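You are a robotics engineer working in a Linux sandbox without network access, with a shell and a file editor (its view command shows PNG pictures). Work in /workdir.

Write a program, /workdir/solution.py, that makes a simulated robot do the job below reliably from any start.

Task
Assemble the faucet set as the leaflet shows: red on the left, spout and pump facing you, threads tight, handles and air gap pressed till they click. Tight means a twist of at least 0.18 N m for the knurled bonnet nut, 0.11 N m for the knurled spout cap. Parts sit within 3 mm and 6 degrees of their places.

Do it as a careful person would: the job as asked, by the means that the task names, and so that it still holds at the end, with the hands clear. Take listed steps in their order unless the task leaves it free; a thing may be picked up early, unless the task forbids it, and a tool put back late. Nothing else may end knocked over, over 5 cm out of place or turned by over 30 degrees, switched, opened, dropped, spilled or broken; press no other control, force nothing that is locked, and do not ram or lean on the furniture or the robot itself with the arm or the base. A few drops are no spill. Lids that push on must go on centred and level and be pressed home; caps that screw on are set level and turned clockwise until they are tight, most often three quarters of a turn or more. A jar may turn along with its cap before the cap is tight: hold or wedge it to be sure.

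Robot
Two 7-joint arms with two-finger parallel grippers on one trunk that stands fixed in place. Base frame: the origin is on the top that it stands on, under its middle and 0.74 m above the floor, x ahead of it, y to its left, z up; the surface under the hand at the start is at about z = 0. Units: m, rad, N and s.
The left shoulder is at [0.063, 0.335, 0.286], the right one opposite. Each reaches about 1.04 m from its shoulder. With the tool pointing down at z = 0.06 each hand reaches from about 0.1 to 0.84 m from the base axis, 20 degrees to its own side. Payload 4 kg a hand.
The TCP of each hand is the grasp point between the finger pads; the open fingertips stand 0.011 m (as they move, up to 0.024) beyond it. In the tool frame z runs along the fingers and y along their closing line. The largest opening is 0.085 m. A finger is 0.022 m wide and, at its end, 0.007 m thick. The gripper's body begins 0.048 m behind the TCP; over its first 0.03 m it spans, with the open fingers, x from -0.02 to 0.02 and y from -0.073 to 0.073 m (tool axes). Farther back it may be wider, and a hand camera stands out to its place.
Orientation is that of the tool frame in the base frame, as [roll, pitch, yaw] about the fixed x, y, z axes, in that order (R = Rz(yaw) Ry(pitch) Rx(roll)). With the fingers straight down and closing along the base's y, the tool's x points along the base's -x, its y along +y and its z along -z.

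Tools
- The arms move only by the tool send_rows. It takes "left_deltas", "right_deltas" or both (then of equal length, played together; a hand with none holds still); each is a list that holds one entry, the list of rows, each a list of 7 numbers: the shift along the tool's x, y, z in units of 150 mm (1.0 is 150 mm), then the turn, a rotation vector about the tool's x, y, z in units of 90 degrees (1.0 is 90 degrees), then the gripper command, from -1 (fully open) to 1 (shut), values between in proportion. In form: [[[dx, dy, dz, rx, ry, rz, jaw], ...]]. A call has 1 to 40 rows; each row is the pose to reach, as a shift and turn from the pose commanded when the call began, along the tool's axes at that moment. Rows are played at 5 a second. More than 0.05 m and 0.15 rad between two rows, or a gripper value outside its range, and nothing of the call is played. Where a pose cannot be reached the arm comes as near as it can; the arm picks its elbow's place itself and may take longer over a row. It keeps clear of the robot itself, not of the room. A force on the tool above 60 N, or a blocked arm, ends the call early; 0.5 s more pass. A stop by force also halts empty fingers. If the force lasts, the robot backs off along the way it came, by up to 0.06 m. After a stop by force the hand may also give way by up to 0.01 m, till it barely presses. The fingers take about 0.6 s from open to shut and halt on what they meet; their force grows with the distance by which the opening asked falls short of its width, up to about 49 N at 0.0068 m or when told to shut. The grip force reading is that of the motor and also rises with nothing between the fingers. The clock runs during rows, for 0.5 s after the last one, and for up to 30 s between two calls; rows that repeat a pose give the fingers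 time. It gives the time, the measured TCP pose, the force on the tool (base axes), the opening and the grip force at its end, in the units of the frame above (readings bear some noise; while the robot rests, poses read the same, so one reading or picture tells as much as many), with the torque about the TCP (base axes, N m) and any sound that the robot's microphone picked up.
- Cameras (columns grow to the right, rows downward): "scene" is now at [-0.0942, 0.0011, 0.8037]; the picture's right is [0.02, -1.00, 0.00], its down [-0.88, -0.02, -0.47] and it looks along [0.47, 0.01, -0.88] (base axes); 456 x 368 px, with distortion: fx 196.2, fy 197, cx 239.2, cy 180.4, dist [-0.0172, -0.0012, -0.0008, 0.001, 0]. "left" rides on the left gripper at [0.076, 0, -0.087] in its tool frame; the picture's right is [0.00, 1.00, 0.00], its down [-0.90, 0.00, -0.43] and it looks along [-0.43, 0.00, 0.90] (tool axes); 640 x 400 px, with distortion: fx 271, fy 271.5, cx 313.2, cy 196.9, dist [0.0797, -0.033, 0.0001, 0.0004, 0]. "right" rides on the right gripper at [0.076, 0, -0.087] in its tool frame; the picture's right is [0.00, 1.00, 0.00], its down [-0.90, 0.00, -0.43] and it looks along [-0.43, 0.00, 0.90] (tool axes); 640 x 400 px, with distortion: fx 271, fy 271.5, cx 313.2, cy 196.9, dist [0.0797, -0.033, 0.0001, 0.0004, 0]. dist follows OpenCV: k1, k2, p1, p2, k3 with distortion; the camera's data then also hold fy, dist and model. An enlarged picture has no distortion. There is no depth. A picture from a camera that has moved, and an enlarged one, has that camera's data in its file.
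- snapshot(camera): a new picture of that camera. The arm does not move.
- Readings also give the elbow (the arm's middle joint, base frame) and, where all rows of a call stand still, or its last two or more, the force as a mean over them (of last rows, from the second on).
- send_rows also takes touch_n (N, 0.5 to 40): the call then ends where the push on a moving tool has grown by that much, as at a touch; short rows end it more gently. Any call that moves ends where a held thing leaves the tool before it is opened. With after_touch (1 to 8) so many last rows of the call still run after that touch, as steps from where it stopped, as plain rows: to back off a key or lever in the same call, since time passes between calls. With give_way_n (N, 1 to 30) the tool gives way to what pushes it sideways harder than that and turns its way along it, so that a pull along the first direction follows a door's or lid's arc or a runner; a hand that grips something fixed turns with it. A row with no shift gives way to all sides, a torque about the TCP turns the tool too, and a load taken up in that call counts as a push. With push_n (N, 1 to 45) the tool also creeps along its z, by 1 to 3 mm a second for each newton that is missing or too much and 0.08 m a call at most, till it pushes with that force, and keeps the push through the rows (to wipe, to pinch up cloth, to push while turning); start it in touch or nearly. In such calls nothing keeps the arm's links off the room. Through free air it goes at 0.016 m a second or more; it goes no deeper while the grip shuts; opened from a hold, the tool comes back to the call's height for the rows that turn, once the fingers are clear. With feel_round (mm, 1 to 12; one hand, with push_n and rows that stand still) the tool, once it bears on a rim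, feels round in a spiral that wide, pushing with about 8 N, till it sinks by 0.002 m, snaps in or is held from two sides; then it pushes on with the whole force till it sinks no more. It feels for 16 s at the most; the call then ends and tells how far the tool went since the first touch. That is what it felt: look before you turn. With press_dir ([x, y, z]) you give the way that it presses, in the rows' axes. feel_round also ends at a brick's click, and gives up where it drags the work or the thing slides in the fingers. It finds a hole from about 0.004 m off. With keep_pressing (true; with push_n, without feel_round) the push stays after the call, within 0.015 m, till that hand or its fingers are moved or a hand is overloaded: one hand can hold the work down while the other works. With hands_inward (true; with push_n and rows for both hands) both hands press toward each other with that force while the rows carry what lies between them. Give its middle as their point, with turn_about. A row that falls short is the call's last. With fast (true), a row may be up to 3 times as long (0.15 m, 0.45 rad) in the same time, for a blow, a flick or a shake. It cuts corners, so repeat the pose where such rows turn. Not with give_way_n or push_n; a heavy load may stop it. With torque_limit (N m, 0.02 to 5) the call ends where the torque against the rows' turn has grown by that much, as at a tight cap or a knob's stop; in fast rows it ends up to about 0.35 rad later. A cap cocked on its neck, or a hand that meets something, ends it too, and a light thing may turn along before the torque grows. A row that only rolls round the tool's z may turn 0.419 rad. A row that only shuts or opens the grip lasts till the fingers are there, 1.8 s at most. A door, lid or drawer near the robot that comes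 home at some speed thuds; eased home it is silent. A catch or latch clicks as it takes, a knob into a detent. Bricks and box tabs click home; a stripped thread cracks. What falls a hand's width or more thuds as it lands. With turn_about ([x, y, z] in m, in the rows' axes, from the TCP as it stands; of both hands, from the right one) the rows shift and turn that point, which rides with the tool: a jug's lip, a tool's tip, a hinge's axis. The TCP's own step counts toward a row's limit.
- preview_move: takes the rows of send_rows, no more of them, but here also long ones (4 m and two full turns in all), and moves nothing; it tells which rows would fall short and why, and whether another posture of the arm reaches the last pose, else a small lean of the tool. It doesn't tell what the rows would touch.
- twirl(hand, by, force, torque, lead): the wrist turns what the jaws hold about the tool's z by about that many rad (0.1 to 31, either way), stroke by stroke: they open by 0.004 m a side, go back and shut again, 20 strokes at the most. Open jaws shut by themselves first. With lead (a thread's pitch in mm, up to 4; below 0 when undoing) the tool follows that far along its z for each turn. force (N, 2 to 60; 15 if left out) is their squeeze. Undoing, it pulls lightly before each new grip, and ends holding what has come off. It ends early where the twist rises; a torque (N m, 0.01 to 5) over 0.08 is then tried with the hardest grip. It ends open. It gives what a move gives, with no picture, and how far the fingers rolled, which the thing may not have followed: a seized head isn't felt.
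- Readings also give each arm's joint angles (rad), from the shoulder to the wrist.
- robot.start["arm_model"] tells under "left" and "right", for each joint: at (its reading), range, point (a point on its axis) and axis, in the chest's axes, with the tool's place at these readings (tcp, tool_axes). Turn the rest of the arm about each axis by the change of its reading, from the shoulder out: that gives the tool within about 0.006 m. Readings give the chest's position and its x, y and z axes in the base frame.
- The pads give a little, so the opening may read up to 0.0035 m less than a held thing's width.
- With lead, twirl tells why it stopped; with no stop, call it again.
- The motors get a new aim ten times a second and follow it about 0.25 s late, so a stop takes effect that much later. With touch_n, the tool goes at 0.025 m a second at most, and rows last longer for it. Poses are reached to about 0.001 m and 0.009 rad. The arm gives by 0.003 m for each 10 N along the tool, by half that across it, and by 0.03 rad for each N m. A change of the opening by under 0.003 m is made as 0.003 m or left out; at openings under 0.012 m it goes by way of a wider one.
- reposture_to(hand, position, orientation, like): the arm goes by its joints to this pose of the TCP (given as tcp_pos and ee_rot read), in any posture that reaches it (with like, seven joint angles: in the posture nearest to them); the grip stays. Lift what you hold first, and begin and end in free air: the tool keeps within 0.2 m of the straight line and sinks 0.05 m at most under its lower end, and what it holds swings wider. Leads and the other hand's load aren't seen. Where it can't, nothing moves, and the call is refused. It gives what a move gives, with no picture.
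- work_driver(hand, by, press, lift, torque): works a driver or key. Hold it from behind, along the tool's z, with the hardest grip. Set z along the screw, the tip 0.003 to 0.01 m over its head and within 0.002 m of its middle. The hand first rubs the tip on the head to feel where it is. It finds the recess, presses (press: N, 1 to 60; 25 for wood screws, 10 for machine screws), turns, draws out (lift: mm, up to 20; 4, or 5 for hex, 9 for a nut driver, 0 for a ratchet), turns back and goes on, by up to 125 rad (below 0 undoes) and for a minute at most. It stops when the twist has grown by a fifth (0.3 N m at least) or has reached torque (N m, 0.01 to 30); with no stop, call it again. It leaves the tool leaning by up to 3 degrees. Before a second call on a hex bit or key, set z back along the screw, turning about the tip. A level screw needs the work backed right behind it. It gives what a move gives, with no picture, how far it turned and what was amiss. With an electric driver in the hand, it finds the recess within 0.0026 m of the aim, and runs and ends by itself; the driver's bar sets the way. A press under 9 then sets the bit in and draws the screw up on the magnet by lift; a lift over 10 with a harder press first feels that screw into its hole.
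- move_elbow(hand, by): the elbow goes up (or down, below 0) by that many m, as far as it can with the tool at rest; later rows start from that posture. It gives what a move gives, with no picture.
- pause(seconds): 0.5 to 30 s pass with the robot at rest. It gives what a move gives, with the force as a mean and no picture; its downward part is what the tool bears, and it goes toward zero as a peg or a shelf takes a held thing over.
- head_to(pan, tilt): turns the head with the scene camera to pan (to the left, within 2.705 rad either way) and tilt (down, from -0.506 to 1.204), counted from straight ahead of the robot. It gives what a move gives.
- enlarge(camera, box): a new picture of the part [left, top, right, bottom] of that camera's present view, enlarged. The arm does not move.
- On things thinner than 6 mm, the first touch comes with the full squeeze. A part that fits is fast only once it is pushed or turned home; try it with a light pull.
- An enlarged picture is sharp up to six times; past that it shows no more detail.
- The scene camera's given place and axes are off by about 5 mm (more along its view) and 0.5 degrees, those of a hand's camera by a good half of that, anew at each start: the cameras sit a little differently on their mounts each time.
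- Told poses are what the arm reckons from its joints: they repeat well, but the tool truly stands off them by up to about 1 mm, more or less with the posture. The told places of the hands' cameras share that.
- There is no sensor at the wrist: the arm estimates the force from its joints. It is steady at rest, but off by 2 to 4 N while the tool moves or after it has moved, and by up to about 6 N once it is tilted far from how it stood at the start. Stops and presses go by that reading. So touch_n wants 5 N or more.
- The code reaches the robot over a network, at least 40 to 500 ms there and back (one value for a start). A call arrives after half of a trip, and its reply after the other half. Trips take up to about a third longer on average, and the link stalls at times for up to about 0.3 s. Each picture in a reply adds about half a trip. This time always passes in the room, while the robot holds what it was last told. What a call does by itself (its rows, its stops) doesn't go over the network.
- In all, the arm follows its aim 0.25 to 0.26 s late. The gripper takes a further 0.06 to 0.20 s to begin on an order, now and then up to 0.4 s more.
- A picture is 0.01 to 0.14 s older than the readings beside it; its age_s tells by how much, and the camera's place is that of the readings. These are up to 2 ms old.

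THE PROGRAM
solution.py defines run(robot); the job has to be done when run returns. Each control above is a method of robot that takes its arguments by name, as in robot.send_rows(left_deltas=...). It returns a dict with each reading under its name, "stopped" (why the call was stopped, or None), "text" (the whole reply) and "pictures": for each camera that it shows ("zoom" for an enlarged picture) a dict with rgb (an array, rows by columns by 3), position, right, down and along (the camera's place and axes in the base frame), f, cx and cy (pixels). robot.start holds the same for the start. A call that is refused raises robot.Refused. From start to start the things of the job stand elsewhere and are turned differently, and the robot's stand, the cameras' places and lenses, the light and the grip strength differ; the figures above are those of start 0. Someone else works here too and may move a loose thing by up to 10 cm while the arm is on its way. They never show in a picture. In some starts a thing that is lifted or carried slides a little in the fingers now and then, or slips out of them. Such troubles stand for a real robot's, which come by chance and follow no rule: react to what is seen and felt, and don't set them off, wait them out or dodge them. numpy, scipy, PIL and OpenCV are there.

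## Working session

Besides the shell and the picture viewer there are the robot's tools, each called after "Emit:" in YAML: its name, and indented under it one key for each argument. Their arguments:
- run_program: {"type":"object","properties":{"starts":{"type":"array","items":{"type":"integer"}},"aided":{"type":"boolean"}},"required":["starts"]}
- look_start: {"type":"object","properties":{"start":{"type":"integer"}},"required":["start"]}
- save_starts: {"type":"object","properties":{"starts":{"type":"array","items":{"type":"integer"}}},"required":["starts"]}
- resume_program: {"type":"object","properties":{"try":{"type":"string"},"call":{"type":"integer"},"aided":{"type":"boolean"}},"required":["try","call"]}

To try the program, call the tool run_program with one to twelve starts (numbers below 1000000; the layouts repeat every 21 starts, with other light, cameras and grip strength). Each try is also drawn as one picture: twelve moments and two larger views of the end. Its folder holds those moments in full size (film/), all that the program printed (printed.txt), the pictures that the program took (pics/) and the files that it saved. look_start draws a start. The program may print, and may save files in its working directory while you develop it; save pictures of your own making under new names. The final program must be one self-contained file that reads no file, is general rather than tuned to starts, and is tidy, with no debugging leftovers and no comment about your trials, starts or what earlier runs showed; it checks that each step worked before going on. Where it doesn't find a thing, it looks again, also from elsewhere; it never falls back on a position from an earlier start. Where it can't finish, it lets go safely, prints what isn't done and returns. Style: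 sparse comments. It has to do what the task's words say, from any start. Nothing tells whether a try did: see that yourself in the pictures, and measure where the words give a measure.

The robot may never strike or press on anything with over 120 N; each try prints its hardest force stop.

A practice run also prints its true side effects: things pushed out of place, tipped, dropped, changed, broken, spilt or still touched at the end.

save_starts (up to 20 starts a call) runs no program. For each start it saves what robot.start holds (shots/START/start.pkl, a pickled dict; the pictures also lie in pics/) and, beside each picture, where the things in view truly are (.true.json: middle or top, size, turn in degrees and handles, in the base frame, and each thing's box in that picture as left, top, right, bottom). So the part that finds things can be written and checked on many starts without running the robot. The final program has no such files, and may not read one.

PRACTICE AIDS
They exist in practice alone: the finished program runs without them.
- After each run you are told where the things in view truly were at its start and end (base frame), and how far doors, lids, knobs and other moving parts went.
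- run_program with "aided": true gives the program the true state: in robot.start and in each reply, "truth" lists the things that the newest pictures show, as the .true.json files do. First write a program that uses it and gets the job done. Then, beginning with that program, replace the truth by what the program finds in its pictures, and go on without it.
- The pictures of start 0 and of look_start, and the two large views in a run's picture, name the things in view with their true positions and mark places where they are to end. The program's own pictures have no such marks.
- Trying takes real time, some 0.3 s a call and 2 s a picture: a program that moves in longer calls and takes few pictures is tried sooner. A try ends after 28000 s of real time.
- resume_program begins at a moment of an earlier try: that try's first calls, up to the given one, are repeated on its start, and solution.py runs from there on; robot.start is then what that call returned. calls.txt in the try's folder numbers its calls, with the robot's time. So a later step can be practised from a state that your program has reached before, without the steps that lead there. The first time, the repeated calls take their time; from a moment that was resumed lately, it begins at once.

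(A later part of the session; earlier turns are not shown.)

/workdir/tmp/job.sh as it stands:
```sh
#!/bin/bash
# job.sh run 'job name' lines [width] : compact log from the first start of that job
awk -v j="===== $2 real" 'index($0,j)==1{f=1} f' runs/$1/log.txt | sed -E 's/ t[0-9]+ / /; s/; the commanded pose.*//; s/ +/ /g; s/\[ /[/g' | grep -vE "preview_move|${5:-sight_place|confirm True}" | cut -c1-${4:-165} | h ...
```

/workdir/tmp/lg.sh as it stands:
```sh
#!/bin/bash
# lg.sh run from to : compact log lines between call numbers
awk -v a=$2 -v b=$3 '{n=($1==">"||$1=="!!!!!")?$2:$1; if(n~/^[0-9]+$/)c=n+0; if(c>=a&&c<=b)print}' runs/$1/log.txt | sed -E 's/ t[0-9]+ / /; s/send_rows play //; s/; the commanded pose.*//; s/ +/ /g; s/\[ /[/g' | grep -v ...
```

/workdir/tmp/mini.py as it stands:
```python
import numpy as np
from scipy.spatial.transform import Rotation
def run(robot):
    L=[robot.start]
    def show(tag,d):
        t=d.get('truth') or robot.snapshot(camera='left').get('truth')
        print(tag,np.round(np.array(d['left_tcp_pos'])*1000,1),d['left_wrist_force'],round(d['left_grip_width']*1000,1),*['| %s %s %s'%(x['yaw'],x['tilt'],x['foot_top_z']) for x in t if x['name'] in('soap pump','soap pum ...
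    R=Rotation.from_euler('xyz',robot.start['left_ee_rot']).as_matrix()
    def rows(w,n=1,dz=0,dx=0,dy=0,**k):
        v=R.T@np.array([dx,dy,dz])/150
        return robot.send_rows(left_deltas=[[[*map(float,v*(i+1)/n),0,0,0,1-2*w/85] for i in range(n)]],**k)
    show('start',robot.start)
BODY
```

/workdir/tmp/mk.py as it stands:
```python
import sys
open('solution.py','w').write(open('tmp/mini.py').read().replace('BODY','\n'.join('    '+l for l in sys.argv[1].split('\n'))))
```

Emit:
run_program:
  starts: [144,145,146,147,148,149,150,151,152,153,154,162]
  aided: true

```text
start 144: the program ran to its end; ended at 1342 s after 627 calls; force stops 0; side effects: none; picture: runs/037_start144/film.png
truly, at the start (base frame, m): cold cartridge middle [0.203, -0.134, 0.032], turned 135.0 degrees; deck plate middle [0.111, 0.028, 0.01], turned 80.0 degrees; swivel spout middle [0.386, -0.185, 0.056], turned -90.0 degrees; soap pump collar middle [0.53, 0.497, 0.018], turned 177.0 degrees; soap pump middle [0.444, 0.67, 0.009], turned -6.0 degrees; hot faucet handle middle [0.381, 0.482, 0.034], turned -51.0 degrees; knurled bonnet nut middle [0.591, -0.167, 0.009], turned -92.0 degrees; cold faucet handle middle [0.467, -0.096, 0.034], turned -61.0 degrees; knurled spout cap middle [0.374, -0.251, 0.012], turned -177.0 degrees; air gap cap middle [0.558, 0.561, 0.009], turned 152.0 degrees; air gap cover middle [0.203, -0.038, 0.023], turned 171.0 degrees; pocket screw box middle [0.45, 0.76, 0.038], turned 5.0 degrees; leaflet middle [0.558, 0.188, 0.133], turned -105.0 degrees
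truly, at the end (base frame, m): deck plate middle [0.316, 0.201, 0.094], turned 90.0 degrees; swivel spout middle [0.233, 0.2, 0.151], turned -90.0 degrees; soap pump collar middle [0.316, 0.379, 0.084], turned -145.0 degrees; soap pump middle [0.286, 0.379, 0.082], turned -91.0 degrees; hot faucet handle middle [0.315, 0.3, 0.139], turned 180.0 degrees; cold faucet handle middle [0.315, 0.1, 0.139], turned -90.0 degrees; knurled spout cap middle [0.315, 0.2, 0.181], turned 114.0 degrees; air gap cap middle [0.315, 0.022, 0.115], turned -148.0 degrees; air gap cover middle [0.315, 0.022, 0.111], turned -55.0 degrees
soap pump: it does not sit right
real 1277 sim 1342 []

start 145: the program ran to its end; ended at 1293 s after 624 calls; force stops 0; side effects: none; picture: runs/037_start145/film.png
truly, at the start (base frame, m): hot cartridge middle [0.244, 0.072, 0.032], turned -154.0 degrees; cold cartridge middle [0.464, -0.107, 0.032], turned -31.0 degrees; deck plate middle [0.147, -0.092, 0.01], turned 61.0 degrees; swivel spout middle [0.436, -0.485, 0.056], turned -90.0 degrees; soap pump collar middle [0.471, -0.039, 0.018], turned 139.0 degrees; soap pump middle [0.509, 0.355, 0.009], turned 173.0 degrees; knurled bonnet nut middle [0.562, 0.336, 0.009], turned 122.0 degrees; hot faucet handle middle [0.49, 0.148, 0.034], turned -120.0 degrees; cold faucet handle middle [0.426, -0.415, 0.034], turned -77.0 degrees; knurled spout cap middle [0.38, -0.668, 0.012], turned 49.0 degrees; air gap cap middle [0.284, 0.298, 0.009], turned -145.0 degrees; air gap cover middle [0.186, -0.332, 0.023], turned -17.0 degrees; leaflet middle [0.672, -0.131, 0.133], turned -82.0 degrees
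truly, at the end (base frame, m): cold cartridge middle [0.365, -0.201, 0.126], turned -167.0 degrees; deck plate middle [0.366, -0.1, 0.094], turned -90.0 degrees; swivel spout middle [0.282, -0.1, 0.151], turned -90.0 degrees; soap pump collar middle [0.365, 0.078, 0.084], turned -139.0 degrees; soap pump middle [0.335, 0.077, 0.082], turned -88.0 degrees; knurled bonnet nut middle [0.365, 0.0, 0.12], turned 66.0 degrees; hot faucet handle middle [0.365, 0.0, 0.139], turned 90.0 degrees; cold faucet handle middle [0.365, -0.201, 0.139], turned 90.0 degrees; knurled spout cap middle [0.365, -0.1, 0.181], turned 126.0 degrees; air gap cap middle [0.365, -0.278, 0.115], turned -40.0 degrees; air gap cover middle [0.365, -0.278, 0.111], turned 28.0 degrees
real 1288 sim 1293 []

start 146: the program ran to its end; ended at 1532 s after 645 calls; force stops 0; side effects: none; picture: runs/037_start146/film.png
truly, at the start (base frame, m): hot cartridge middle [0.502, 0.518, 0.032], turned 159.0 degrees; cold cartridge middle [0.244, -0.309, 0.032], turned 177.0 degrees; deck plate middle [0.2, -0.055, 0.01], turned 92.0 degrees; swivel spout middle [0.436, -0.335, 0.056], turned -90.0 degrees; soap pump collar middle [0.195, 0.539, 0.018], turned 157.0 degrees; soap pump middle [0.48, 0.445, 0.009], turned -113.0 degrees; knurled bonnet nut middle [0.65, 0.393, 0.009], turned -57.0 degrees; hot faucet handle middle [0.471, 0.285, 0.034], turned 129.0 degrees; knurled bonnet nut middle [0.355, -0.467, 0.009], turned 180.0 degrees; cold faucet handle middle [0.619, -0.199, 0.034], turned -103.0 degrees; knurled spout cap middle [0.22, -0.247, 0.012], turned 137.0 degrees; air gap cap middle [0.279, 0.42, 0.009], turned 92.0 degrees; air gap cover middle [0.476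, -0.235, 0.023], turned -129.0 degrees; leaflet middle [0.67, 0.125, 0.133], turned -95.0 degrees
truly, at the end (base frame, m): hot cartridge middle [0.365, 0.15, 0.126], turned -28.0 degrees; deck plate middle [0.364, 0.049, 0.094], turned 90.0 degrees; swivel spout middle [0.283, 0.05, 0.151], turned -90.0 degrees; soap pump collar middle [0.365, 0.228, 0.084], turned 90.0 degrees; soap pump middle [0.335, 0.227, 0.082], turned -88.0 degrees; knurled bonnet nut middle [0.365, 0.15, 0.12], turned -149.0 degrees; hot faucet handle middle [0.365, 0.15, 0.139], turned 179.0 degrees; cold faucet handle middle [0.365, -0.051, 0.139], turned 0.0 degrees; knurled spout cap middle [0.365, 0.05, 0.181], turned 60.0 degrees; air gap cap middle [0.365, -0.128, 0.115], turned -43.0 degrees; air gap cover middle [0.365, -0.128, 0.111], turned -70.0 degrees
pump collar: it slipped out of the fingers
pump collar: it slipped out of the fingers
real 1488 sim 1532 []

start 147: the program ran to its end; ended at 1731 s after 800 calls; force stops 0; side effects: none; picture: runs/037_start147/film.png
truly, at the start (base frame, m): hot cartridge middle [0.541, 0.514, 0.032], turned 137.0 degrees; cold cartridge middle [0.184, -0.298, 0.032], turned -27.0 degrees; deck plate middle [0.13, -0.099, 0.01], turned -82.0 degrees; swivel spout middle [0.436, -0.335, 0.056], turned -90.0 degrees; soap pump collar middle [0.145, 0.205, 0.018], turned -131.0 degrees; soap pump middle [0.494, 0.234, 0.009], turned -170.0 degrees; knurled bonnet nut middle [0.257, 0.38, 0.009], turned -17.0 degrees; hot faucet handle middle [0.461, 0.232, 0.034], turned 53.0 degrees; knurled bonnet nut middle [0.477, -0.119, 0.009], turned -177.0 degrees; cold faucet handle middle [0.602, -0.223,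 0.034], turned -175.0 degrees; knurled spout cap middle [0.629, -0.384, 0.012], turned 103.0 degrees; air gap cap middle [0.209, 0.309, 0.009], turned -9.0 degrees; air gap cover middle [0.336, -0.498, 0.023], turned 6.0 degrees; leaflet middle [0.65, 0.102, 0.133], turned -84.0 degrees
truly, at the end (base frame, m): hot cartridge middle [0.365, 0.15, 0.126], turned 32.0 degrees; deck plate middle [0.366, 0.049, 0.094], turned -90.0 degrees; swivel spout middle [0.283, 0.051, 0.151], turned -90.0 degrees; soap pump collar middle [0.364, 0.228, 0.084], turned -8.0 degrees; soap pump middle [0.335, 0.228, 0.082], turned -89.0 degrees; knurled bonnet nut middle [0.365, -0.05, 0.12], turned 143.0 degrees; hot faucet handle middle [0.365, 0.15, 0.139], turned 0.0 degrees; knurled bonnet nut middle [0.365, 0.15, 0.12], turned -40.0 degrees; cold faucet handle middle [0.365, -0.05, 0.139], turned 180.0 degrees; knurled spout cap middle [0.365, 0.05, 0.181], turned 51.0 degrees; air gap cover middle [0.365, -0.128, 0.111], turned 65.0 degrees
soap pump: it does not sit right
real 1675 sim 1731 []

start 148: the program ran to its end; ended at 1215 s after 584 calls; force stops 0; side effects: none; picture: runs/037_start148/film.png
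truly, at the start (base frame, m): hot cartridge middle [0.414, 0.336, 0.032], turned -65.0 degrees; cold cartridge middle [0.268, -0.172, 0.032], turned -87.0 degrees; deck plate middle [0.157, 0.154, 0.01], turned -103.0 degrees; swivel spout middle [0.436, -0.385, 0.056], turned -90.0 degrees; soap pump collar middle [0.584, 0.285, 0.018], turned -73.0 degrees; soap pump middle [0.47, 0.385, 0.058], turned -90.0 degrees; knurled bonnet nut middle [0.239, 0.414, 0.009], turned 8.0 degrees; hot faucet handle middle [0.504, 0.2, 0.034], turned 112.0 degrees; knurled bonnet nut middle [0.196, -0.319, 0.009], turned 86.0 degrees; cold faucet handle middle [0.468, -0.067, 0.034], turned 132.0 degrees; knurled spout cap middle [0.326, -0.494, 0.012], turned 78.0 degrees; air gap cap middle [0.57, 0.409, 0.009], turned 177.0 degrees; air gap cover middle [0.405, -0.305, 0.023], turned -61.0 degrees; leaflet middle [0.682, -0.03, 0.133], turned -95.0 degrees
truly, at the end (base frame, m): hot cartridge middle [0.365, 0.099, 0.126], turned 175.0 degrees; cold cartridge middle [0.365, -0.1, 0.126], turned -26.0 degrees; deck plate middle [0.366, 0.001, 0.094], turned 90.0 degrees; swivel spout middle [0.283, 0.001, 0.151], turned -90.0 degrees; soap pump collar middle [0.365, 0.178, 0.084], turned -163.0 degrees; soap pump middle [0.335, 0.178, 0.082], turned -90.0 degrees; hot faucet handle middle [0.365, 0.099, 0.139], turned 90.0 degrees; cold faucet handle middle [0.365, -0.1, 0.139], turned 90.0 degrees; knurled spout cap middle [0.365, 0.0, 0.181], turned -144.0 degrees; air gap cap middle [0.365, -0.178, 0.115], turned 42.0 degrees; air gap cover middle [0.365, -0.178, 0.111], turned -165.0 degrees
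deck plate: it slipped out of the fingers
deck plate: it slipped out of the fingers
real 1198 sim 1215 []

start 149: the program ran to its end; ended at 1701 s after 682 calls; force stops 0; side effects: none; picture: runs/037_start149/film.png
truly, at the start (base frame, m): hot cartridge middle [0.261, 0.059, 0.032], turned 86.0 degrees; cold cartridge middle [0.491, -0.577, 0.032], turned -38.0 degrees; deck plate middle [0.224, -0.105, 0.01], turned -81.0 degrees; swivel spout middle [0.436, -0.485, 0.056], turned -90.0 degrees; soap pump collar middle [0.212, 0.268, 0.018], turned -80.0 degrees; soap pump middle [0.475, 0.292, 0.009], turned 126.0 degrees; knurled bonnet nut middle [0.372, 0.47, 0.009], turned -79.0 degrees; hot faucet handle middle [0.473, 0.174, 0.034], turned 159.0 degrees; knurled bonnet nut middle [0.112, -0.216, 0.009], turned -10.0 degrees; cold faucet handle middle [0.492, -0.354, 0.034], turned -1.0 degrees; knurled spout cap middle [0.389, -0.6, 0.012], turned -74.0 degrees; air gap cap middle [0.422, 0.356, 0.009], turned 38.0 degrees; air gap cover middle [0.191, -0.335, 0.023], turned 20.0 degrees
truly, at the end (base frame, m): hot cartridge middle [0.366, 0.0, 0.126], turned -19.0 degrees; cold cartridge middle [0.366, -0.2, 0.126], turned 151.0 degrees; deck plate middle [0.366, -0.1, 0.094], turned -90.0 degrees; swivel spout middle [0.283, -0.1, 0.151], turned -90.0 degrees; soap pump collar middle [0.365, 0.078, 0.084], turned 141.0 degrees; soap pump middle [0.336, 0.077, 0.082], turned -87.0 degrees; knurled bonnet nut middle [0.365, 0.0, 0.12], turned -97.0 degrees; hot faucet handle middle [0.366, 0.0, 0.139], turned 0.0 degrees; cold faucet handle middle [0.366, -0.2, 0.139], turned 90.0 degrees; knurled spout cap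 middle [0.365, -0.1, 0.181], turned 52.0 degrees; air gap cap middle [0.365, -0.278, 0.115], turned -146.0 degrees; air gap cover middle [0.365, -0.278, 0.111], turned 19.0 degrees
cold handle: it slipped out of the fingers
real 1565 sim 1701 []

start 150: the program ran to its end; ended at 1492 s after 683 calls; force stops 0; side effects: none; picture: runs/037_start150/film.png
truly, at the start (base frame, m): hot cartridge middle [0.222, 0.248, 0.032], turned -68.0 degrees; cold cartridge middle [0.221, -0.231, 0.032], turned 65.0 degrees; deck plate middle [0.224, 0.071, 0.01], turned -86.0 degrees; swivel spout middle [0.436, -0.335, 0.056], turned -90.0 degrees; soap pump collar middle [0.185, 0.436, 0.018], turned -165.0 degrees; soap pump middle [0.47, 0.435, 0.058], turned -90.0 degrees; knurled bonnet nut middle [0.273, 0.6, 0.009], turned -144.0 degrees; hot faucet handle middle [0.421, 0.339, 0.034], turned 54.0 degrees; knurled bonnet nut middle [0.464, 0.058, 0.009], turned -3.0 degrees; cold faucet handle middle [0.443, -0.197, 0.034], turned -109.0 degrees; knurled spout cap middle [0.069, -0.161, 0.012], turned -148.0 degrees; air gap cap middle [0.402, 0.574, 0.009], turned 11.0 degrees; air gap cover middle [0.165, -0.156, 0.023], turned 55.0 degrees
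truly, at the end (base frame, m): hot cartridge middle [0.365, 0.15, 0.126], turned 112.0 degrees; deck plate middle [0.366, 0.051, 0.094], turned -90.0 degrees; swivel spout middle [0.283, 0.05, 0.151], turned -90.0 degrees; soap pump collar middle [0.366, 0.227, 0.084], turned -142.0 degrees; soap pump middle [0.336, 0.227, 0.082], turned -90.0 degrees; knurled bonnet nut middle [0.365, -0.05, 0.12], turned -130.0 degrees; hot faucet handle middle [0.365, 0.15, 0.139], turned -90.0 degrees; knurled bonnet nut middle [0.365, 0.15, 0.12], turned 129.0 degrees; cold faucet handle middle [0.366, -0.05, 0.139], turned -180.0 degrees; knurled spout cap middle [0.365, 0.05, 0.181], turned -144.0 degrees; air gap cap middle [0.365, -0.128, 0.115], turned 102.0 degrees; air gap cover middle [0.365, -0.128, 0.111], turned 160.0 degrees
real 1470 sim 1492 []

start 151: the program ran to its end; ended at 1225 s after 589 calls; force stops 0; side effects: none; picture: runs/037_start151/film.png
truly, at the start (base frame, m): hot cartridge middle [0.418, 0.287, 0.032], turned 19.0 degrees; cold cartridge middle [0.156, -0.345, 0.032], turned 144.0 degrees; deck plate middle [0.226, -0.014, 0.01], turned -77.0 degrees; swivel spout middle [0.436, -0.385, 0.056], turned -90.0 degrees; soap pump collar middle [0.176, 0.248, 0.018], turned 154.0 degrees; soap pump middle [0.47, 0.385, 0.058], turned -90.0 degrees; knurled bonnet nut middle [0.174, 0.165, 0.009], turned 0.0 degrees; hot faucet handle middle [0.504, 0.148, 0.034], turned -13.0 degrees; knurled bonnet nut middle [0.082, -0.133, 0.009], turned 42.0 degrees; cold faucet handle middle [0.485, -0.278, 0.034], turned -19.0 degrees; knurled spout cap middle [0.468, -0.467, 0.012], turned -160.0 degrees; air gap cap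 middle [0.232, 0.323, 0.009], turned -75.0 degrees; air gap cover middle [0.205, -0.522, 0.023], turned -53.0 degrees; cabinet screw box middle [0.52, -0.56, 0.038], turned -6.0 degrees
truly, at the end (base frame, m): hot cartridge middle [0.365, 0.1, 0.126], turned 109.0 degrees; deck plate middle [0.366, 0.0, 0.094], turned -90.0 degrees; swivel spout middle [0.282, 0.0, 0.151], turned -90.0 degrees; soap pump collar middle [0.365, 0.179, 0.084], turned -113.0 degrees; soap pump middle [0.335, 0.179, 0.082], turned -90.0 degrees; hot faucet handle middle [0.365, 0.1, 0.139], turned 90.0 degrees; cold faucet handle middle [0.365, -0.1, 0.139], turned 0.0 degrees; knurled spout cap middle [0.365, 0.0, 0.181], turned 131.0 degrees; air gap cap middle [0.365, -0.178, 0.115], turned 150.0 degrees; air gap cover middle [0.365, -0.178, 0.111], turned 81.0 degrees
real 1230 sim 1225 []

start 152: the program ran to its end; ended at 1383 s after 633 calls; force stops 0; side effects: none; picture: runs/037_start152/film.png
truly, at the start (base frame, m): hot cartridge middle [0.237, 0.459, 0.032], turned -44.0 degrees; cold cartridge middle [0.182, -0.407, 0.032], turned -2.0 degrees; deck plate middle [0.206, -0.125, 0.01], turned -68.0 degrees; swivel spout middle [0.436, -0.485, 0.056], turned -90.0 degrees; soap pump collar middle [0.242, 0.393, 0.018], turned 33.0 degrees; soap pump middle [0.502, 0.11, 0.009], turned -91.0 degrees; knurled bonnet nut middle [0.147, 0.25, 0.009], turned 42.0 degrees; hot faucet handle middle [0.407, 0.179, 0.034], turned -102.0 degrees; knurled bonnet nut middle [0.494, -0.08, 0.009], turned -52.0 degrees; cold faucet handle middle [0.49, -0.312, 0.034], turned 7.0 degrees; knurled spout cap middle [0.47, -0.578, 0.012], turned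 96.0 degrees; air gap cap middle [0.247, 0.097, 0.009], turned 167.0 degrees; air gap cover middle [0.264, -0.296, 0.023], turned -173.0 degrees; leaflet middle [0.647, -0.11, 0.133], turned -91.0 degrees
truly, at the end (base frame, m): deck plate middle [0.366, -0.099, 0.094], turned -90.0 degrees; swivel spout middle [0.283, -0.1, 0.151], turned -90.0 degrees; soap pump collar middle [0.365, 0.078, 0.084], turned 93.0 degrees; soap pump middle [0.335, 0.078, 0.082], turned -90.0 degrees; hot faucet handle middle [0.365, 0.0, 0.139], turned 90.0 degrees; knurled bonnet nut middle [0.365, 0.0, 0.12], turned 29.0 degrees; cold faucet handle middle [0.365, -0.2, 0.139], turned 89.0 degrees; knurled spout cap middle [0.365, -0.1, 0.181], turned 113.0 degrees; air gap cover middle [0.365, -0.278, 0.111], turned 52.0 degrees
spout: it slipped out of the fingers
real 1355 sim 1383 []

start 153: the program ran to its end; ended at 1467 s after 696 calls; force stops 0; side effects: none; picture: runs/037_start153/film.png
truly, at the start (base frame, m): hot cartridge middle [0.29, 0.447, 0.032], turned 19.0 degrees; cold cartridge middle [0.457, -0.101, 0.032], turned 113.0 degrees; deck plate middle [0.456, 0.103, 0.01], turned -88.0 degrees; swivel spout middle [0.436, -0.335, 0.056], turned -90.0 degrees; soap pump collar middle [0.202, 0.206, 0.018], turned 27.0 degrees; soap pump middle [0.505, 0.487, 0.009], turned 64.0 degrees; knurled bonnet nut middle [0.197, 0.282, 0.009], turned -115.0 degrees; hot faucet handle middle [0.472, 0.317, 0.034], turned 90.0 degrees; knurled bonnet nut middle [0.275, -0.405, 0.009], turned -114.0 degrees; cold faucet handle middle [0.435, -0.218, 0.034], turned 106.0 degrees; knurled spout cap middle [0.178, -0.391, 0.012], turned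 -168.0 degrees; air gap cap middle [0.396, 0.555, 0.009], turned -21.0 degrees; air gap cover middle [0.239, -0.289, 0.023], turned 123.0 degrees; leaflet middle [0.607, -0.004, 0.133], turned -91.0 degrees
truly, at the end (base frame, m): hot cartridge middle [0.365, 0.15, 0.126], turned -41.0 degrees; cold cartridge middle [0.365, -0.05, 0.126], turned 99.0 degrees; deck plate middle [0.366, 0.051, 0.094], turned 90.0 degrees; swivel spout middle [0.283, 0.051, 0.151], turned -91.0 degrees; soap pump collar middle [0.364, 0.228, 0.084], turned -34.0 degrees; soap pump middle [0.334, 0.229, 0.082], turned -90.0 degrees; hot faucet handle middle [0.365, 0.15, 0.139], turned -90.0 degrees; cold faucet handle middle [0.365, -0.05, 0.139], turned -90.0 degrees; knurled spout cap middle [0.365, 0.05, 0.181], turned -164.0 degrees; air gap cap middle [0.365, -0.128, 0.115], turned -6.0 degrees; air gap cover middle [0.365, -0.128, 0.111], turned -147.0 degrees
real 1465 sim 1467 []

start 154: the program ran to its end; ended at 1431 s after 682 calls; force stops 0; side effects: none; picture: runs/037_start154/film.png
truly, at the start (base frame, m): hot cartridge middle [0.184, 0.05, 0.032], turned -1.0 degrees; cold cartridge middle [0.476, -0.285, 0.032], turned 126.0 degrees; deck plate middle [0.182, -0.111, 0.01], turned -93.0 degrees; swivel spout middle [0.386, -0.435, 0.056], turned -90.0 degrees; soap pump collar middle [0.075, 0.214, 0.018], turned -45.0 degrees; soap pump middle [0.462, 0.389, 0.009], turned 158.0 degrees; knurled bonnet nut middle [0.22, 0.441, 0.009], turned 45.0 degrees; hot faucet handle middle [0.375, 0.25, 0.034], turned -123.0 degrees; knurled bonnet nut middle [0.372, -0.499, 0.009], turned 48.0 degrees; cold faucet handle middle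 [0.461, -0.207, 0.034], turned 37.0 degrees; knurled spout cap middle [0.422, -0.367, 0.012], turned -134.0 degrees; air gap cap middle [0.087, 0.042, 0.009], turned -144.0 degrees; air gap cover middle [0.566, -0.445, 0.023], turned -123.0 degrees; leaflet middle [0.628, -0.018, 0.133], turned -88.0 degrees
truly, at the end (base frame, m): cold cartridge middle [0.316, -0.15, 0.126], turned 36.0 degrees; deck plate middle [0.316, -0.051, 0.094], turned -90.0 degrees; swivel spout middle [0.233, -0.05, 0.151], turned -90.0 degrees; soap pump collar middle [0.315, 0.129, 0.084], turned 91.0 degrees; soap pump middle [0.285, 0.128, 0.082], turned -89.0 degrees; hot faucet handle middle [0.315, 0.05, 0.139], turned 90.0 degrees; knurled bonnet nut middle [0.315, 0.05, 0.12], turned 152.0 degrees; cold faucet handle middle [0.316, -0.15, 0.139], turned 0.0 degrees; knurled spout cap middle [0.315, -0.05, 0.181], turned 115.0 degrees; air gap cover middle [0.315, -0.228, 0.111], turned 12.0 degrees
real 1360 sim 1431 []

start 162: the program ran to its end; ended at 1261 s after 659 calls; force stops 0; side effects: none; picture: runs/037_start162/film.png
truly, at the start (base frame, m): hot cartridge middle [0.468, -0.199, 0.032], turned -37.0 degrees; cold cartridge middle [0.173, -0.307, 0.032], turned -95.0 degrees; deck plate middle [0.13, -0.168, 0.01], turned 37.0 degrees; swivel spout middle [0.436, -0.585, 0.056], turned -90.0 degrees; soap pump collar middle [0.338, 0.322, 0.018], turned -134.0 degrees; soap pump middle [0.483, 0.241, 0.009], turned 91.0 degrees; knurled bonnet nut middle [0.452, 0.143, 0.009], turned -120.0 degrees; hot faucet handle middle [0.439, 0.061, 0.034], turned -99.0 degrees; knurled bonnet nut middle [0.355, -0.686, 0.009], turned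 50.0 degrees; cold faucet handle middle [0.478, -0.461, 0.034], turned -94.0 degrees; knurled spout cap middle [0.626, -0.477, 0.012], turned 4.0 degrees; air gap cap middle [0.195, 0.041, 0.009], turned 109.0 degrees; air gap cover middle [0.38, -0.49, 0.023], turned -30.0 degrees; leaflet middle [0.652, -0.142, 0.133], turned -93.0 degrees
truly, at the end (base frame, m): hot cartridge middle [0.365, -0.099, 0.126], turned 39.0 degrees; deck plate middle [0.366, -0.199, 0.094], turned 90.0 degrees; swivel spout middle [0.283, -0.199, 0.151], turned -90.0 degrees; soap pump collar middle [0.365, -0.022, 0.084], turned -84.0 degrees; soap pump middle [0.335, -0.022, 0.082], turned -90.0 degrees; knurled bonnet nut middle [0.365, -0.3, 0.12], turned -163.0 degrees; hot faucet handle middle [0.365, -0.099, 0.139], turned 90.0 degrees; cold faucet handle middle [0.365, -0.3, 0.139], turned -90.0 degrees; knurled spout cap middle [0.365, -0.2, 0.181], turned 83.0 degrees; air gap cover middle [0.365, -0.378, 0.111], turned -14.0 degrees
real 1274 sim 1261 []
```

```bash
cd /workdir && tmp/job.sh 037_start144 'soap pump' 40 200 'confirm|sight_place' | tail -32; echo; tmp/job.sh 037_start147 'soap pump' 70 200 'confirm|sight_place' | tail -36
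```

```text
===== soap pump real 1135
548 approach left w26 open 40 tilt 15 cost 8.2 0.4 seats True at [467.7 640.1 31.6] slide [0. 0. 0.]
550 reach_in miss [0.3 -0.2 0.1]
554 load w25.6 moved [0.9 -0. 0.2] [0.2 0.4 -0.2] like 0.87 0.99 0.77 w6.7 #0 err[1.6 0.2 -0. ] lean 90/90
558 load w25.6 moved [-0. -0. -0.] [0. 0. 0.] like 0.88 0.89 0.98 w8.3 #0 err[-0. -1.4 -0.7] lean 0/0
562 load w25.6 moved [-0. -0. -0.] [0. 0. 0.] like 0.88 0.85 0.98 w8.8 #0 err[0.1 -2. -1.1] lean 0/0
 feel went [0.5 -0.2 -73.4] tip 93.9 foot 34.7 F [-2.9 1.2 -3.8] [-66. 3. 36.]
 feel went [0. 0. -5.2] tip 88.7 foot 29.7 F [-2.4 2.3 1.3] [-77. 9. 40.]
566 load w25.6 moved [-0. -0. -0.] [0. 0. 0.] like 0.84 1.00 0.76 w7.2 #0 err[0.6 -1.1 -0.8] lean 0/0
566 sink True tilt 90 off [0. -0. -4.3] F [-2.4 2.3 1.3] TRUE [-30. 179. 85.] yaw -90.0 tilt 0 z [0.03, 0.139]
569 duck tilt 90 tcp z 107
577 inspect False like 0.47 0.82 1.00 w0.7 #3 / 0.34 0.81 1.00 w-0.5 #0 / 0.36 0.82 1.00 w-0.3 #0 off [0.2 1. -0.1] lean 0.2 yaw -3.2 TRUE [-28. 158. 85.] yaw -56.0 tilt 26 z [0.017, 0.153]
!!!!! 577 soap pump it does not sit right
===== soap pump real 1189
583 sight_leaning err[1.9 1.1 -3. ] lean 27/26
590 reach_in miss [-0.5 0.1 -0.2]
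598 inspect True like 0.99 1.00 1.00 w9.1 #0 / 0.99 1.00 1.00 w9.1 #0 off [-1.5 -0.4 -1.9] lean 0.2 yaw 27.7 TRUE [-26. 165. 82.] yaw -63.0 tilt 0 z [0.027, 0.136]
598 guide err[-0.7 -0.8 -0.5] lean 0/0
605 reach_in miss [0.7 -0.1 0.3]
613 inspect True like 0.91 1.00 1.00 w8.3 #0 / 0.91 1.00 1.00 w8.4 #0 off [-1.6 -1.1 -2.1] lean 0.3 yaw -1.9 TRUE [-29. 179. 82.] yaw -91.0 tilt 0 z [0.027, 0.136]
613 guide err[-1.2 0.4 -0.5] lean 0/0
617 inspect True like 0.96 1.00 0.74 w8.4 #0 / 0.96 1.00 0.74 w8.7 #0 off [-1.2 0.1 -1.7] lean 0.6 yaw 0.1 TRUE [-82. 0. 151.] yaw -90.0 tilt 1 z [0.101, 0.201]
===== soap pump real 1266
621 inspect True like 0.95 0.99 1.00 w8.6 #0 / 0.88 0.99 1.00 w8.3 #0 off [-1.6 -1.3 -2.5] lean 0.3 yaw -1.8 TRUE [-29. 179. 82.] yaw -91.0 tilt 0 z [0.027, 0.136]
621 review 

674 lay_down 
 > 679 reposture_to jump travel 
684 approach right w40 open 54 tilt 55 cost 1.0 0.6 seats True at [374. -450.5 33.3] slide [0. 0. 0.]
686 reach_in miss [-0. -0.3 -0. ]
690 load w38.1 moved [0.2 -0.1 0.3] [0.3 -0.1 -0.2] like 0.99 0.69 0.96 w9.8 #0 err[0. 1.3 0.2] lean 69/69
694 load w38.1 moved [0. -0. -0.] [0. 0. 0.] like 0.99 0.97 0.96 w9.6 #0 err[-1. 0.3 -0.4] lean 0/0
698 load w38.1 moved [0. -0. -0.] [0. 0. 0.] like 0.99 0.99 0.96 w9.5 #0 err[-1.5 0.1 0.4] lean 0/0
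 > 700 send_rows play line stopped in row 6 (right hand): touch
 feel went [1.8 1.1 -7.3] tip 106.8 foot 83.1 F [-1.2 0.3 -0.7] [-19. -31. 10.]
 push went [0.1 0.3 -17.2] tip 89.6 foot 65.9 F [-1.3 -2.1 9. ] [-12. 14. -10.]
702 load w38.1 moved [0. -0. -0.] [0. 0. 0.] like 0.98 0.99 0.87 w8.3 #0 err[-1.5 0.5 -0.1] lean 0/0
702 sink True tilt 15 off [0.2 0.5 -0.1] F [-1.3 -2.1 9. ] TRUE [1. 178. 84.] yaw -9.0 tilt 0 z [0.066, 0.102]
705 inspect True like 0.99 1.00 0.94 w9.2 #0 off [0.4 -0.9 -0.3] lean 0.2 yaw 60.1 TRUE [1. 178. 84.] yaw -9.0 tilt 0 z [0.066, 0.102]
713 seek soap pump [453.8 267.2 13. ] err[-0.8 0.4 0. ] lean 90/90
 > 718 reposture_to jump travel 
723 approach left w7 open 21 tilt 22 cost 5.5 0.9 seats False at [469.9 164.6 32.9] slide [15. 0. 0.]
725 reach_in miss [-0.6 -0.5 -0.2]
730 load w7.9 moved [-1. 0.4 -0. ] [-0. 0.1 0.5] like 0.89 1.00 0.31 w5.4 #0 err[-0.3 0.3 0.1] lean 90/90
734 load w7.9 moved [-0.1 -0.4 -0.2] [-0.3 -0.3 0.3] like 0.89 0.97 0.30 w4.5 #1 err[-0.9 0.8 -0. ] lean 90/90
 > 735 send_rows play line stopped in row 23 (left hand): touch
737 lay_down 
745 approach left w26 open 40 tilt 45 cost 3.0 0.8 seats True at [639.7 496.3 32.8] slide [0. 0. 0.]
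747 reach_in miss [0.3 -0.3 0.1]
751 load w25.5 moved [0. -0. 0.2] [-0. -0.4 0. ] like 0.97 0.98 0.73 w8.0 #0 err[-0. -0.2 -0.1] lean 89/90
756 load w25.5 moved [-0. 0. -0.] [0. 0. 0.] like 0.96 0.39 0.73 w6.5 #0 err[-0.1 -1. 0.5] lean 0/1
760 load w25.5 moved [-0. 0. -0.] [0. 0. 0.] like 0.97 0.39 0.73 w7.0 #0 err[-1.2 -0.8 -0. ] lean 0/1
 feel went [0.8 -1.3 -74.4] tip 107.9 foot 34.1 F [-2.9 -1.4 0. ] [25. -32. 48.]
 > 763 send_rows play line stopped in row 5 (left hand): touch
 feel went [-0.1 0.2 -5. ] tip 102.9 foot 29.1 F [-2.2 -0.5 0.4] [18. -10. 44.]
764 load w25.5 moved [-0. 0. -0.] [0. 0. 0.] like 0.95 1.00 0.42 w4.7 #0 err[-0.4 -0.9 0.5] lean 0/1
764 sink True tilt 44 off [0. 0. -5.] F [-2.2 -0.5 0.4] TRUE [-30. 178. 83.] yaw -90.0 tilt 1 z [0.029, 0.138]
767 duck tilt 44 tcp z 173
771 inspect True like 0.97 1.00 1.00 w9.0 #1 / 0.86 1.00 1.00 w8.2 #0 off [-0. 0.1 -2.6] lean 0.1 yaw 3.4 TRUE [-31. 176. 82.] yaw -85.0 tilt 0 z [0.027, 0.136]
778 reach_in miss [0.1 0.2 -0.2]
786 inspect True like 0.92 1.00 1.00 w8.2 #0 / 0.92 1.00 1.00 w8.2 #0 off [-0.8 -0.4 -2.2] lean 0.2 yaw -0.2 TRUE [-30. 178. 82.] yaw -89.0 tilt 0 z [0.027, 0.136]
786 guide err[-1.6 0.6 -0.5] lean 0/0
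```

```bash
cd /workdir && for f in runs/037_*/log.txt; do awk -v r=${f:5:12} '/===== soap pump/{on=1} /===== (pump collar|air)/{on=0} on&&/feel went/{l=$0} on&&/sink True/{s=$0; sub(/.*sink True/,"",s); gsub(/ +/," ",l); sub(/.*foot/,"foot",l); sub(/ F .*/,"",l); gsub(/ +/," ",s); sub(/off.*TRUE [^]]*\]/,"",s); printf "%s %s %s", r, l, s; p=1} p&&/inspect/{s=$0; sub(/.*\] yaw/,"-> yaw",s); print " ", s; p=0}' $f; done | sort -k5,5n | cut -c1-150; echo; grep -h "sight_place" runs/037_*/log.txt | sed -E 's/.*shift \[ *([-0-9.]+) +([-0-9.]+).*/\1 \2/' | awk '{s+=$1*$1+$2*$2; n++; d=sqrt($1*$1+$2*$2); if(d>m)m=d} END{print "sight_place rms",sqrt(s/n),"max",m,n}';  grep -h "sight_place" runs/024_*/log.txt | sed -E 's/.*shift \[ *([-0-9.]+) +([-0-9.]+).*/\1 \2/' | awk '{s+=$1*$1+$2*$2; n++; d=sqrt($1*$1+$2*$2); if(d>m)m=d} END{print "024 sight_place rms",sqrt(s/n),"max",m,n}'; grep -c "sink False" runs/037_*/log.txt | tr '\n' ' '; grep -h "peck" runs/037_*/log.txt | wc -l
```

```text
037_start148 foot 26.6  tilt 15  yaw -90.0 tilt 0 z [0.027, 0.136]  -> yaw -90.0 tilt 0 z [0.027, 0.136]
037_start150 foot 26.5  tilt 15  yaw -90.0 tilt 0 z [0.027, 0.136]  -> yaw -90.0 tilt 0 z [0.027, 0.136]
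037_start151 foot 26.7  tilt 15  yaw -90.0 tilt 0 z [0.027, 0.137]  -> yaw -90.0 tilt 0 z [0.027, 0.136]
037_start145 foot 28.1  tilt 45  yaw -90.0 tilt 0 z [0.029, 0.138]  -> yaw -96.0 tilt 0 z [0.027, 0.136]
037_start149 foot 29.2  tilt 45  yaw -87.0 tilt 0 z [0.027, 0.136]  -> yaw -87.0 tilt 0 z [0.027, 0.136]
037_start152 foot 28.5  tilt 45  yaw 151.0 tilt 0 z [0.028, 0.137]  -> yaw 163.0 tilt 0 z [0.027, 0.136]
037_start153 foot 28.1  tilt 45  yaw -90.0 tilt 0 z [0.028, 0.137]  -> yaw -85.0 tilt 0 z [0.027, 0.136]
037_start162 foot 28.3  tilt 45  yaw -91.0 tilt 0 z [0.028, 0.137]  -> yaw -90.0 tilt 0 z [0.027, 0.136]
037_start154 foot 28.7  tilt 57  yaw -90.0 tilt 2 z [0.027, 0.138]  -> yaw -51.0 tilt 0 z [0.027, 0.136]
037_start146 foot 28.8  tilt 59  yaw -90.0 tilt 0 z [0.029, 0.138]  -> yaw -88.0 tilt 0 z [0.027, 0.136]
037_start144 foot 29.7  tilt 90  yaw -90.0 tilt 0 z [0.03, 0.139]  -> yaw -56.0 tilt 26 z [0.017, 0.153]
037_start147 foot 29.0  tilt 90  yaw 120.0 tilt 0 z [0.028, 0.137]  -> yaw -80.0 tilt 94 z [-0.011, 0.038]

sight_place rms 1.27115 max 4.17612 432
024 sight_place rms 2.10817 max 5.86003 422
runs/037_start144/log.txt:0 runs/037_start145/log.txt:0 runs/037_start146/log.txt:0 runs/037_start147/log.txt:0 runs/037_start148/log.txt:0 runs/037_start149/log.txt:0 runs/037_start150/log.txt:1 runs/037_start151/log.txt:0 runs/037_start152/log.txt:0 runs/037_start153/log.txt:1 runs/037_start154/log.txt:1 runs/037_start162/log.txt:1 14
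```

```bash
cd /workdir && sed -n '562,570p' runs/037_start144/calls.txt; python3 dev/mkres.py 037_start144 566 "watch('soap pump','soap pump collar')
w.duck(arm, part)"; tmp/lg.sh 037_start147 560 640 'confirm' 190 | grep -B3 -A4 'sink True tilt 90'
```

```text
562 1221.5 s enlarge
563 1222.3 s enlarge
564 1229.5 s send_rows
565 1231.2 s send_rows
566 1231.4 s enlarge
567 1233.1 s send_rows
568 1234.1 s send_rows
569 1239.4 s send_rows
570 1240.6 s send_rows
 feel went [-1.2 0.8 -72.3] tip 94.8 foot 34.9 F [-4.6 -0.2 0. ] [34. 11. 51.]
 feel went [0.3 0. -5.9] tip 88.9 foot 29.0 F [-4.3 0.4 1.6] [15. 2. 43.]
576 load w25.5 moved [-0. -0. -0.] [0. 0. 0.] like 0.49 0.54 0.29 w0.5 #5 / 0.47 0.53 0.30 w0.4 #0 err[0.7 -0.6 0.6] lean 0/0
576 sink True tilt 90 off [-0.1 0.4 -5.5] F [-4.3 0.4 1.6] TRUE [26. 194. 83.] yaw 120.0 tilt 0 z [0.028, 0.137]
579 duck tilt 90 tcp z 111
588 inspect False like 0.39 0.56 1.00 w0.4 #0 / 0.47 0.57 1.00 w1.3 #2 / 0.45 0.56 1.00 w1.2 #0 off [0.8 -1.5 -0.1] lean 0.2 yaw -166.8 TRUE [-127. 263. 14.] yaw -80.0 tilt 94 z [-0.011, 0.0
!!!!! 588 soap pump it does not sit right
===== soap pump real 1262
```

Emit:
resume_program:
  try: "037_start144"
  call: 566
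  aided: true

```text
start 144: the program ran to its end; ended at 1240 s after 3 calls; force stops 0; side effects: none; picture: runs/038_start144/film.png
truly, at the start (base frame, m): cold cartridge middle [0.203, -0.134, 0.032], turned 135.0 degrees; deck plate middle [0.111, 0.028, 0.01], turned 80.0 degrees; swivel spout middle [0.386, -0.185, 0.056], turned -90.0 degrees; soap pump collar middle [0.53, 0.497, 0.018], turned 177.0 degrees; soap pump middle [0.444, 0.67, 0.009], turned -6.0 degrees; hot faucet handle middle [0.381, 0.482, 0.034], turned -51.0 degrees; knurled bonnet nut middle [0.591, -0.167, 0.009], turned -92.0 degrees; cold faucet handle middle [0.467, -0.096, 0.034], turned -61.0 degrees; knurled spout cap middle [0.374, -0.251, 0.012], turned -177.0 degrees; air gap cap middle [0.558, 0.561, 0.009], turned 152.0 degrees; air gap cover middle [0.203, -0.038, 0.023], turned 171.0 degrees; pocket screw box middle [0.45, 0.76, 0.038], turned 5.0 degrees; leaflet middle [0.558, 0.188, 0.133], turned -105.0 degrees
truly, at the end (base frame, m): deck plate middle [0.316, 0.201, 0.094], turned 90.0 degrees; swivel spout middle [0.233, 0.2, 0.151], turned -90.0 degrees; soap pump collar middle [0.32, 0.372, 0.095], turned -140.0 degrees; soap pump middle [0.334, 0.397, 0.107], turned 163.0 degrees; hot faucet handle middle [0.315, 0.3, 0.139], turned 180.0 degrees; cold faucet handle middle [0.315, 0.1, 0.139], turned -90.0 degrees; knurled spout cap middle [0.315, 0.2, 0.181], turned 114.0 degrees; air gap cap middle [0.315, 0.022, 0.115], turned -148.0 degrees; air gap cover middle [0.315, 0.022, 0.111], turned -55.0 degrees; pocket screw box middle [0.45, 0.76, 0.038], turned 5.0 degrees; leaflet middle [0.558, 0.188, 0.133], turned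 -105.0 degrees; angle stop middle [0.655, 0.75, 0.014], turned -65.0 degrees
1 send_rows duck [314. 394. 111.] [0.13, -0.99, -0.0] w52 | -140.0 35 [0.07, 0.121] | 163.0 31 [0.043, 0.171]
2 send_rows feel [314. 394. 103.] [0.13, -0.99, -0.0] w52 | -140.0 35 [0.07, 0.121] | 163.0 31 [0.043, 0.171]
3 send_rows feel [304. 484. 104.] [0.13, -0.99, -0.01] w52 | -140.0 35 [0.07, 0.121] | 163.0 31 [0.043, 0.171]
```

```bash
cd /workdir && python3 tmp/mk.py 'for i in range(6): show("down",rows(0,2,-1.2))
show("ease",rows(27.5,3)); show("open",rows(52,2))'
```

```text
(no output)
```

Emit:
resume_program:
  try: "037_start144"
  call: 566
  aided: true

```text
start 144: the program ran to its end; ended at 1241 s after 8 calls; force stops 0; side effects: none; picture: runs/039_start144/film.png
truly, at the start (base frame, m): cold cartridge middle [0.203, -0.134, 0.032], turned 135.0 degrees; deck plate middle [0.111, 0.028, 0.01], turned 80.0 degrees; swivel spout middle [0.386, -0.185, 0.056], turned -90.0 degrees; soap pump collar middle [0.53, 0.497, 0.018], turned 177.0 degrees; soap pump middle [0.444, 0.67, 0.009], turned -6.0 degrees; hot faucet handle middle [0.381, 0.482, 0.034], turned -51.0 degrees; knurled bonnet nut middle [0.591, -0.167, 0.009], turned -92.0 degrees; cold faucet handle middle [0.467, -0.096, 0.034], turned -61.0 degrees; knurled spout cap middle [0.374, -0.251, 0.012], turned -177.0 degrees; air gap cap middle [0.558, 0.561, 0.009], turned 152.0 degrees; air gap cover middle [0.203, -0.038, 0.023], turned 171.0 degrees; pocket screw box middle [0.45, 0.76, 0.038], turned 5.0 degrees; leaflet middle [0.558, 0.188, 0.133], turned -105.0 degrees
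truly, at the end (base frame, m): deck plate middle [0.316, 0.201, 0.094], turned 90.0 degrees; swivel spout middle [0.233, 0.2, 0.151], turned -90.0 degrees; soap pump collar middle [0.315, 0.379, 0.084], turned -154.0 degrees; soap pump middle [0.284, 0.38, 0.082], turned -93.0 degrees; hot faucet handle middle [0.315, 0.3, 0.139], turned 180.0 degrees; cold faucet handle middle [0.315, 0.1, 0.139], turned -90.0 degrees; knurled spout cap middle [0.315, 0.2, 0.181], turned 114.0 degrees; air gap cover middle [0.315, 0.022, 0.111], turned -55.0 degrees; leaflet middle [0.558, 0.188, 0.133], turned -105.0 degrees; pocket screw box middle [0.45, 0.76, 0.038], turned 5.0 degrees
start [313.6 397.5 112.8] [-2.4, 2.4, 1.3] 25.6 | -153.0 0 [0.066, 0.102] | -90.0 0 [0.03, 0.139]
down [313.6 397.6 112.8] [-2.3, 2.7, 3.5] 25.6 | -153.0 0 [0.066, 0.102] | -90.0 0 [0.03, 0.139]
down [313.6 397.6 112.7] [-2.1, 3.2, 5.8] 25.6 | -153.0 0 [0.066, 0.102] | -90.0 0 [0.03, 0.139]
down [313.6 397.6 112.7] [-2.1, 3.6, 8.2] 25.6 | -153.0 0 [0.066, 0.102] | -90.0 0 [0.03, 0.139]
down [313.6 397.6 112.6] [-2.1, 4.1, 10.4] 25.6 | -153.0 0 [0.066, 0.102] | -91.0 0 [0.03, 0.139]
down [313.6 397.6 112.5] [-2.1, 5.0, 15.1] 25.6 | -153.0 0 [0.066, 0.102] | -91.0 0 [0.03, 0.139]
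down [313.5 397.7 112.5] [-2.0, 5.3, 17.5] 25.6 | -153.0 0 [0.066, 0.102] | -91.0 0 [0.03, 0.139]
ease [313.3 397.6 112.8] [-3.0, 1.3, -2.9] 27.2 | -154.0 0 [0.066, 0.102] | -92.0 0 [0.027, 0.136]
open [313.3 397.7 112.7] [-3.0, 1.3, -3.2] 52.0 | -154.0 0 [0.066, 0.102] | -93.0 0 [0.027, 0.136]
```

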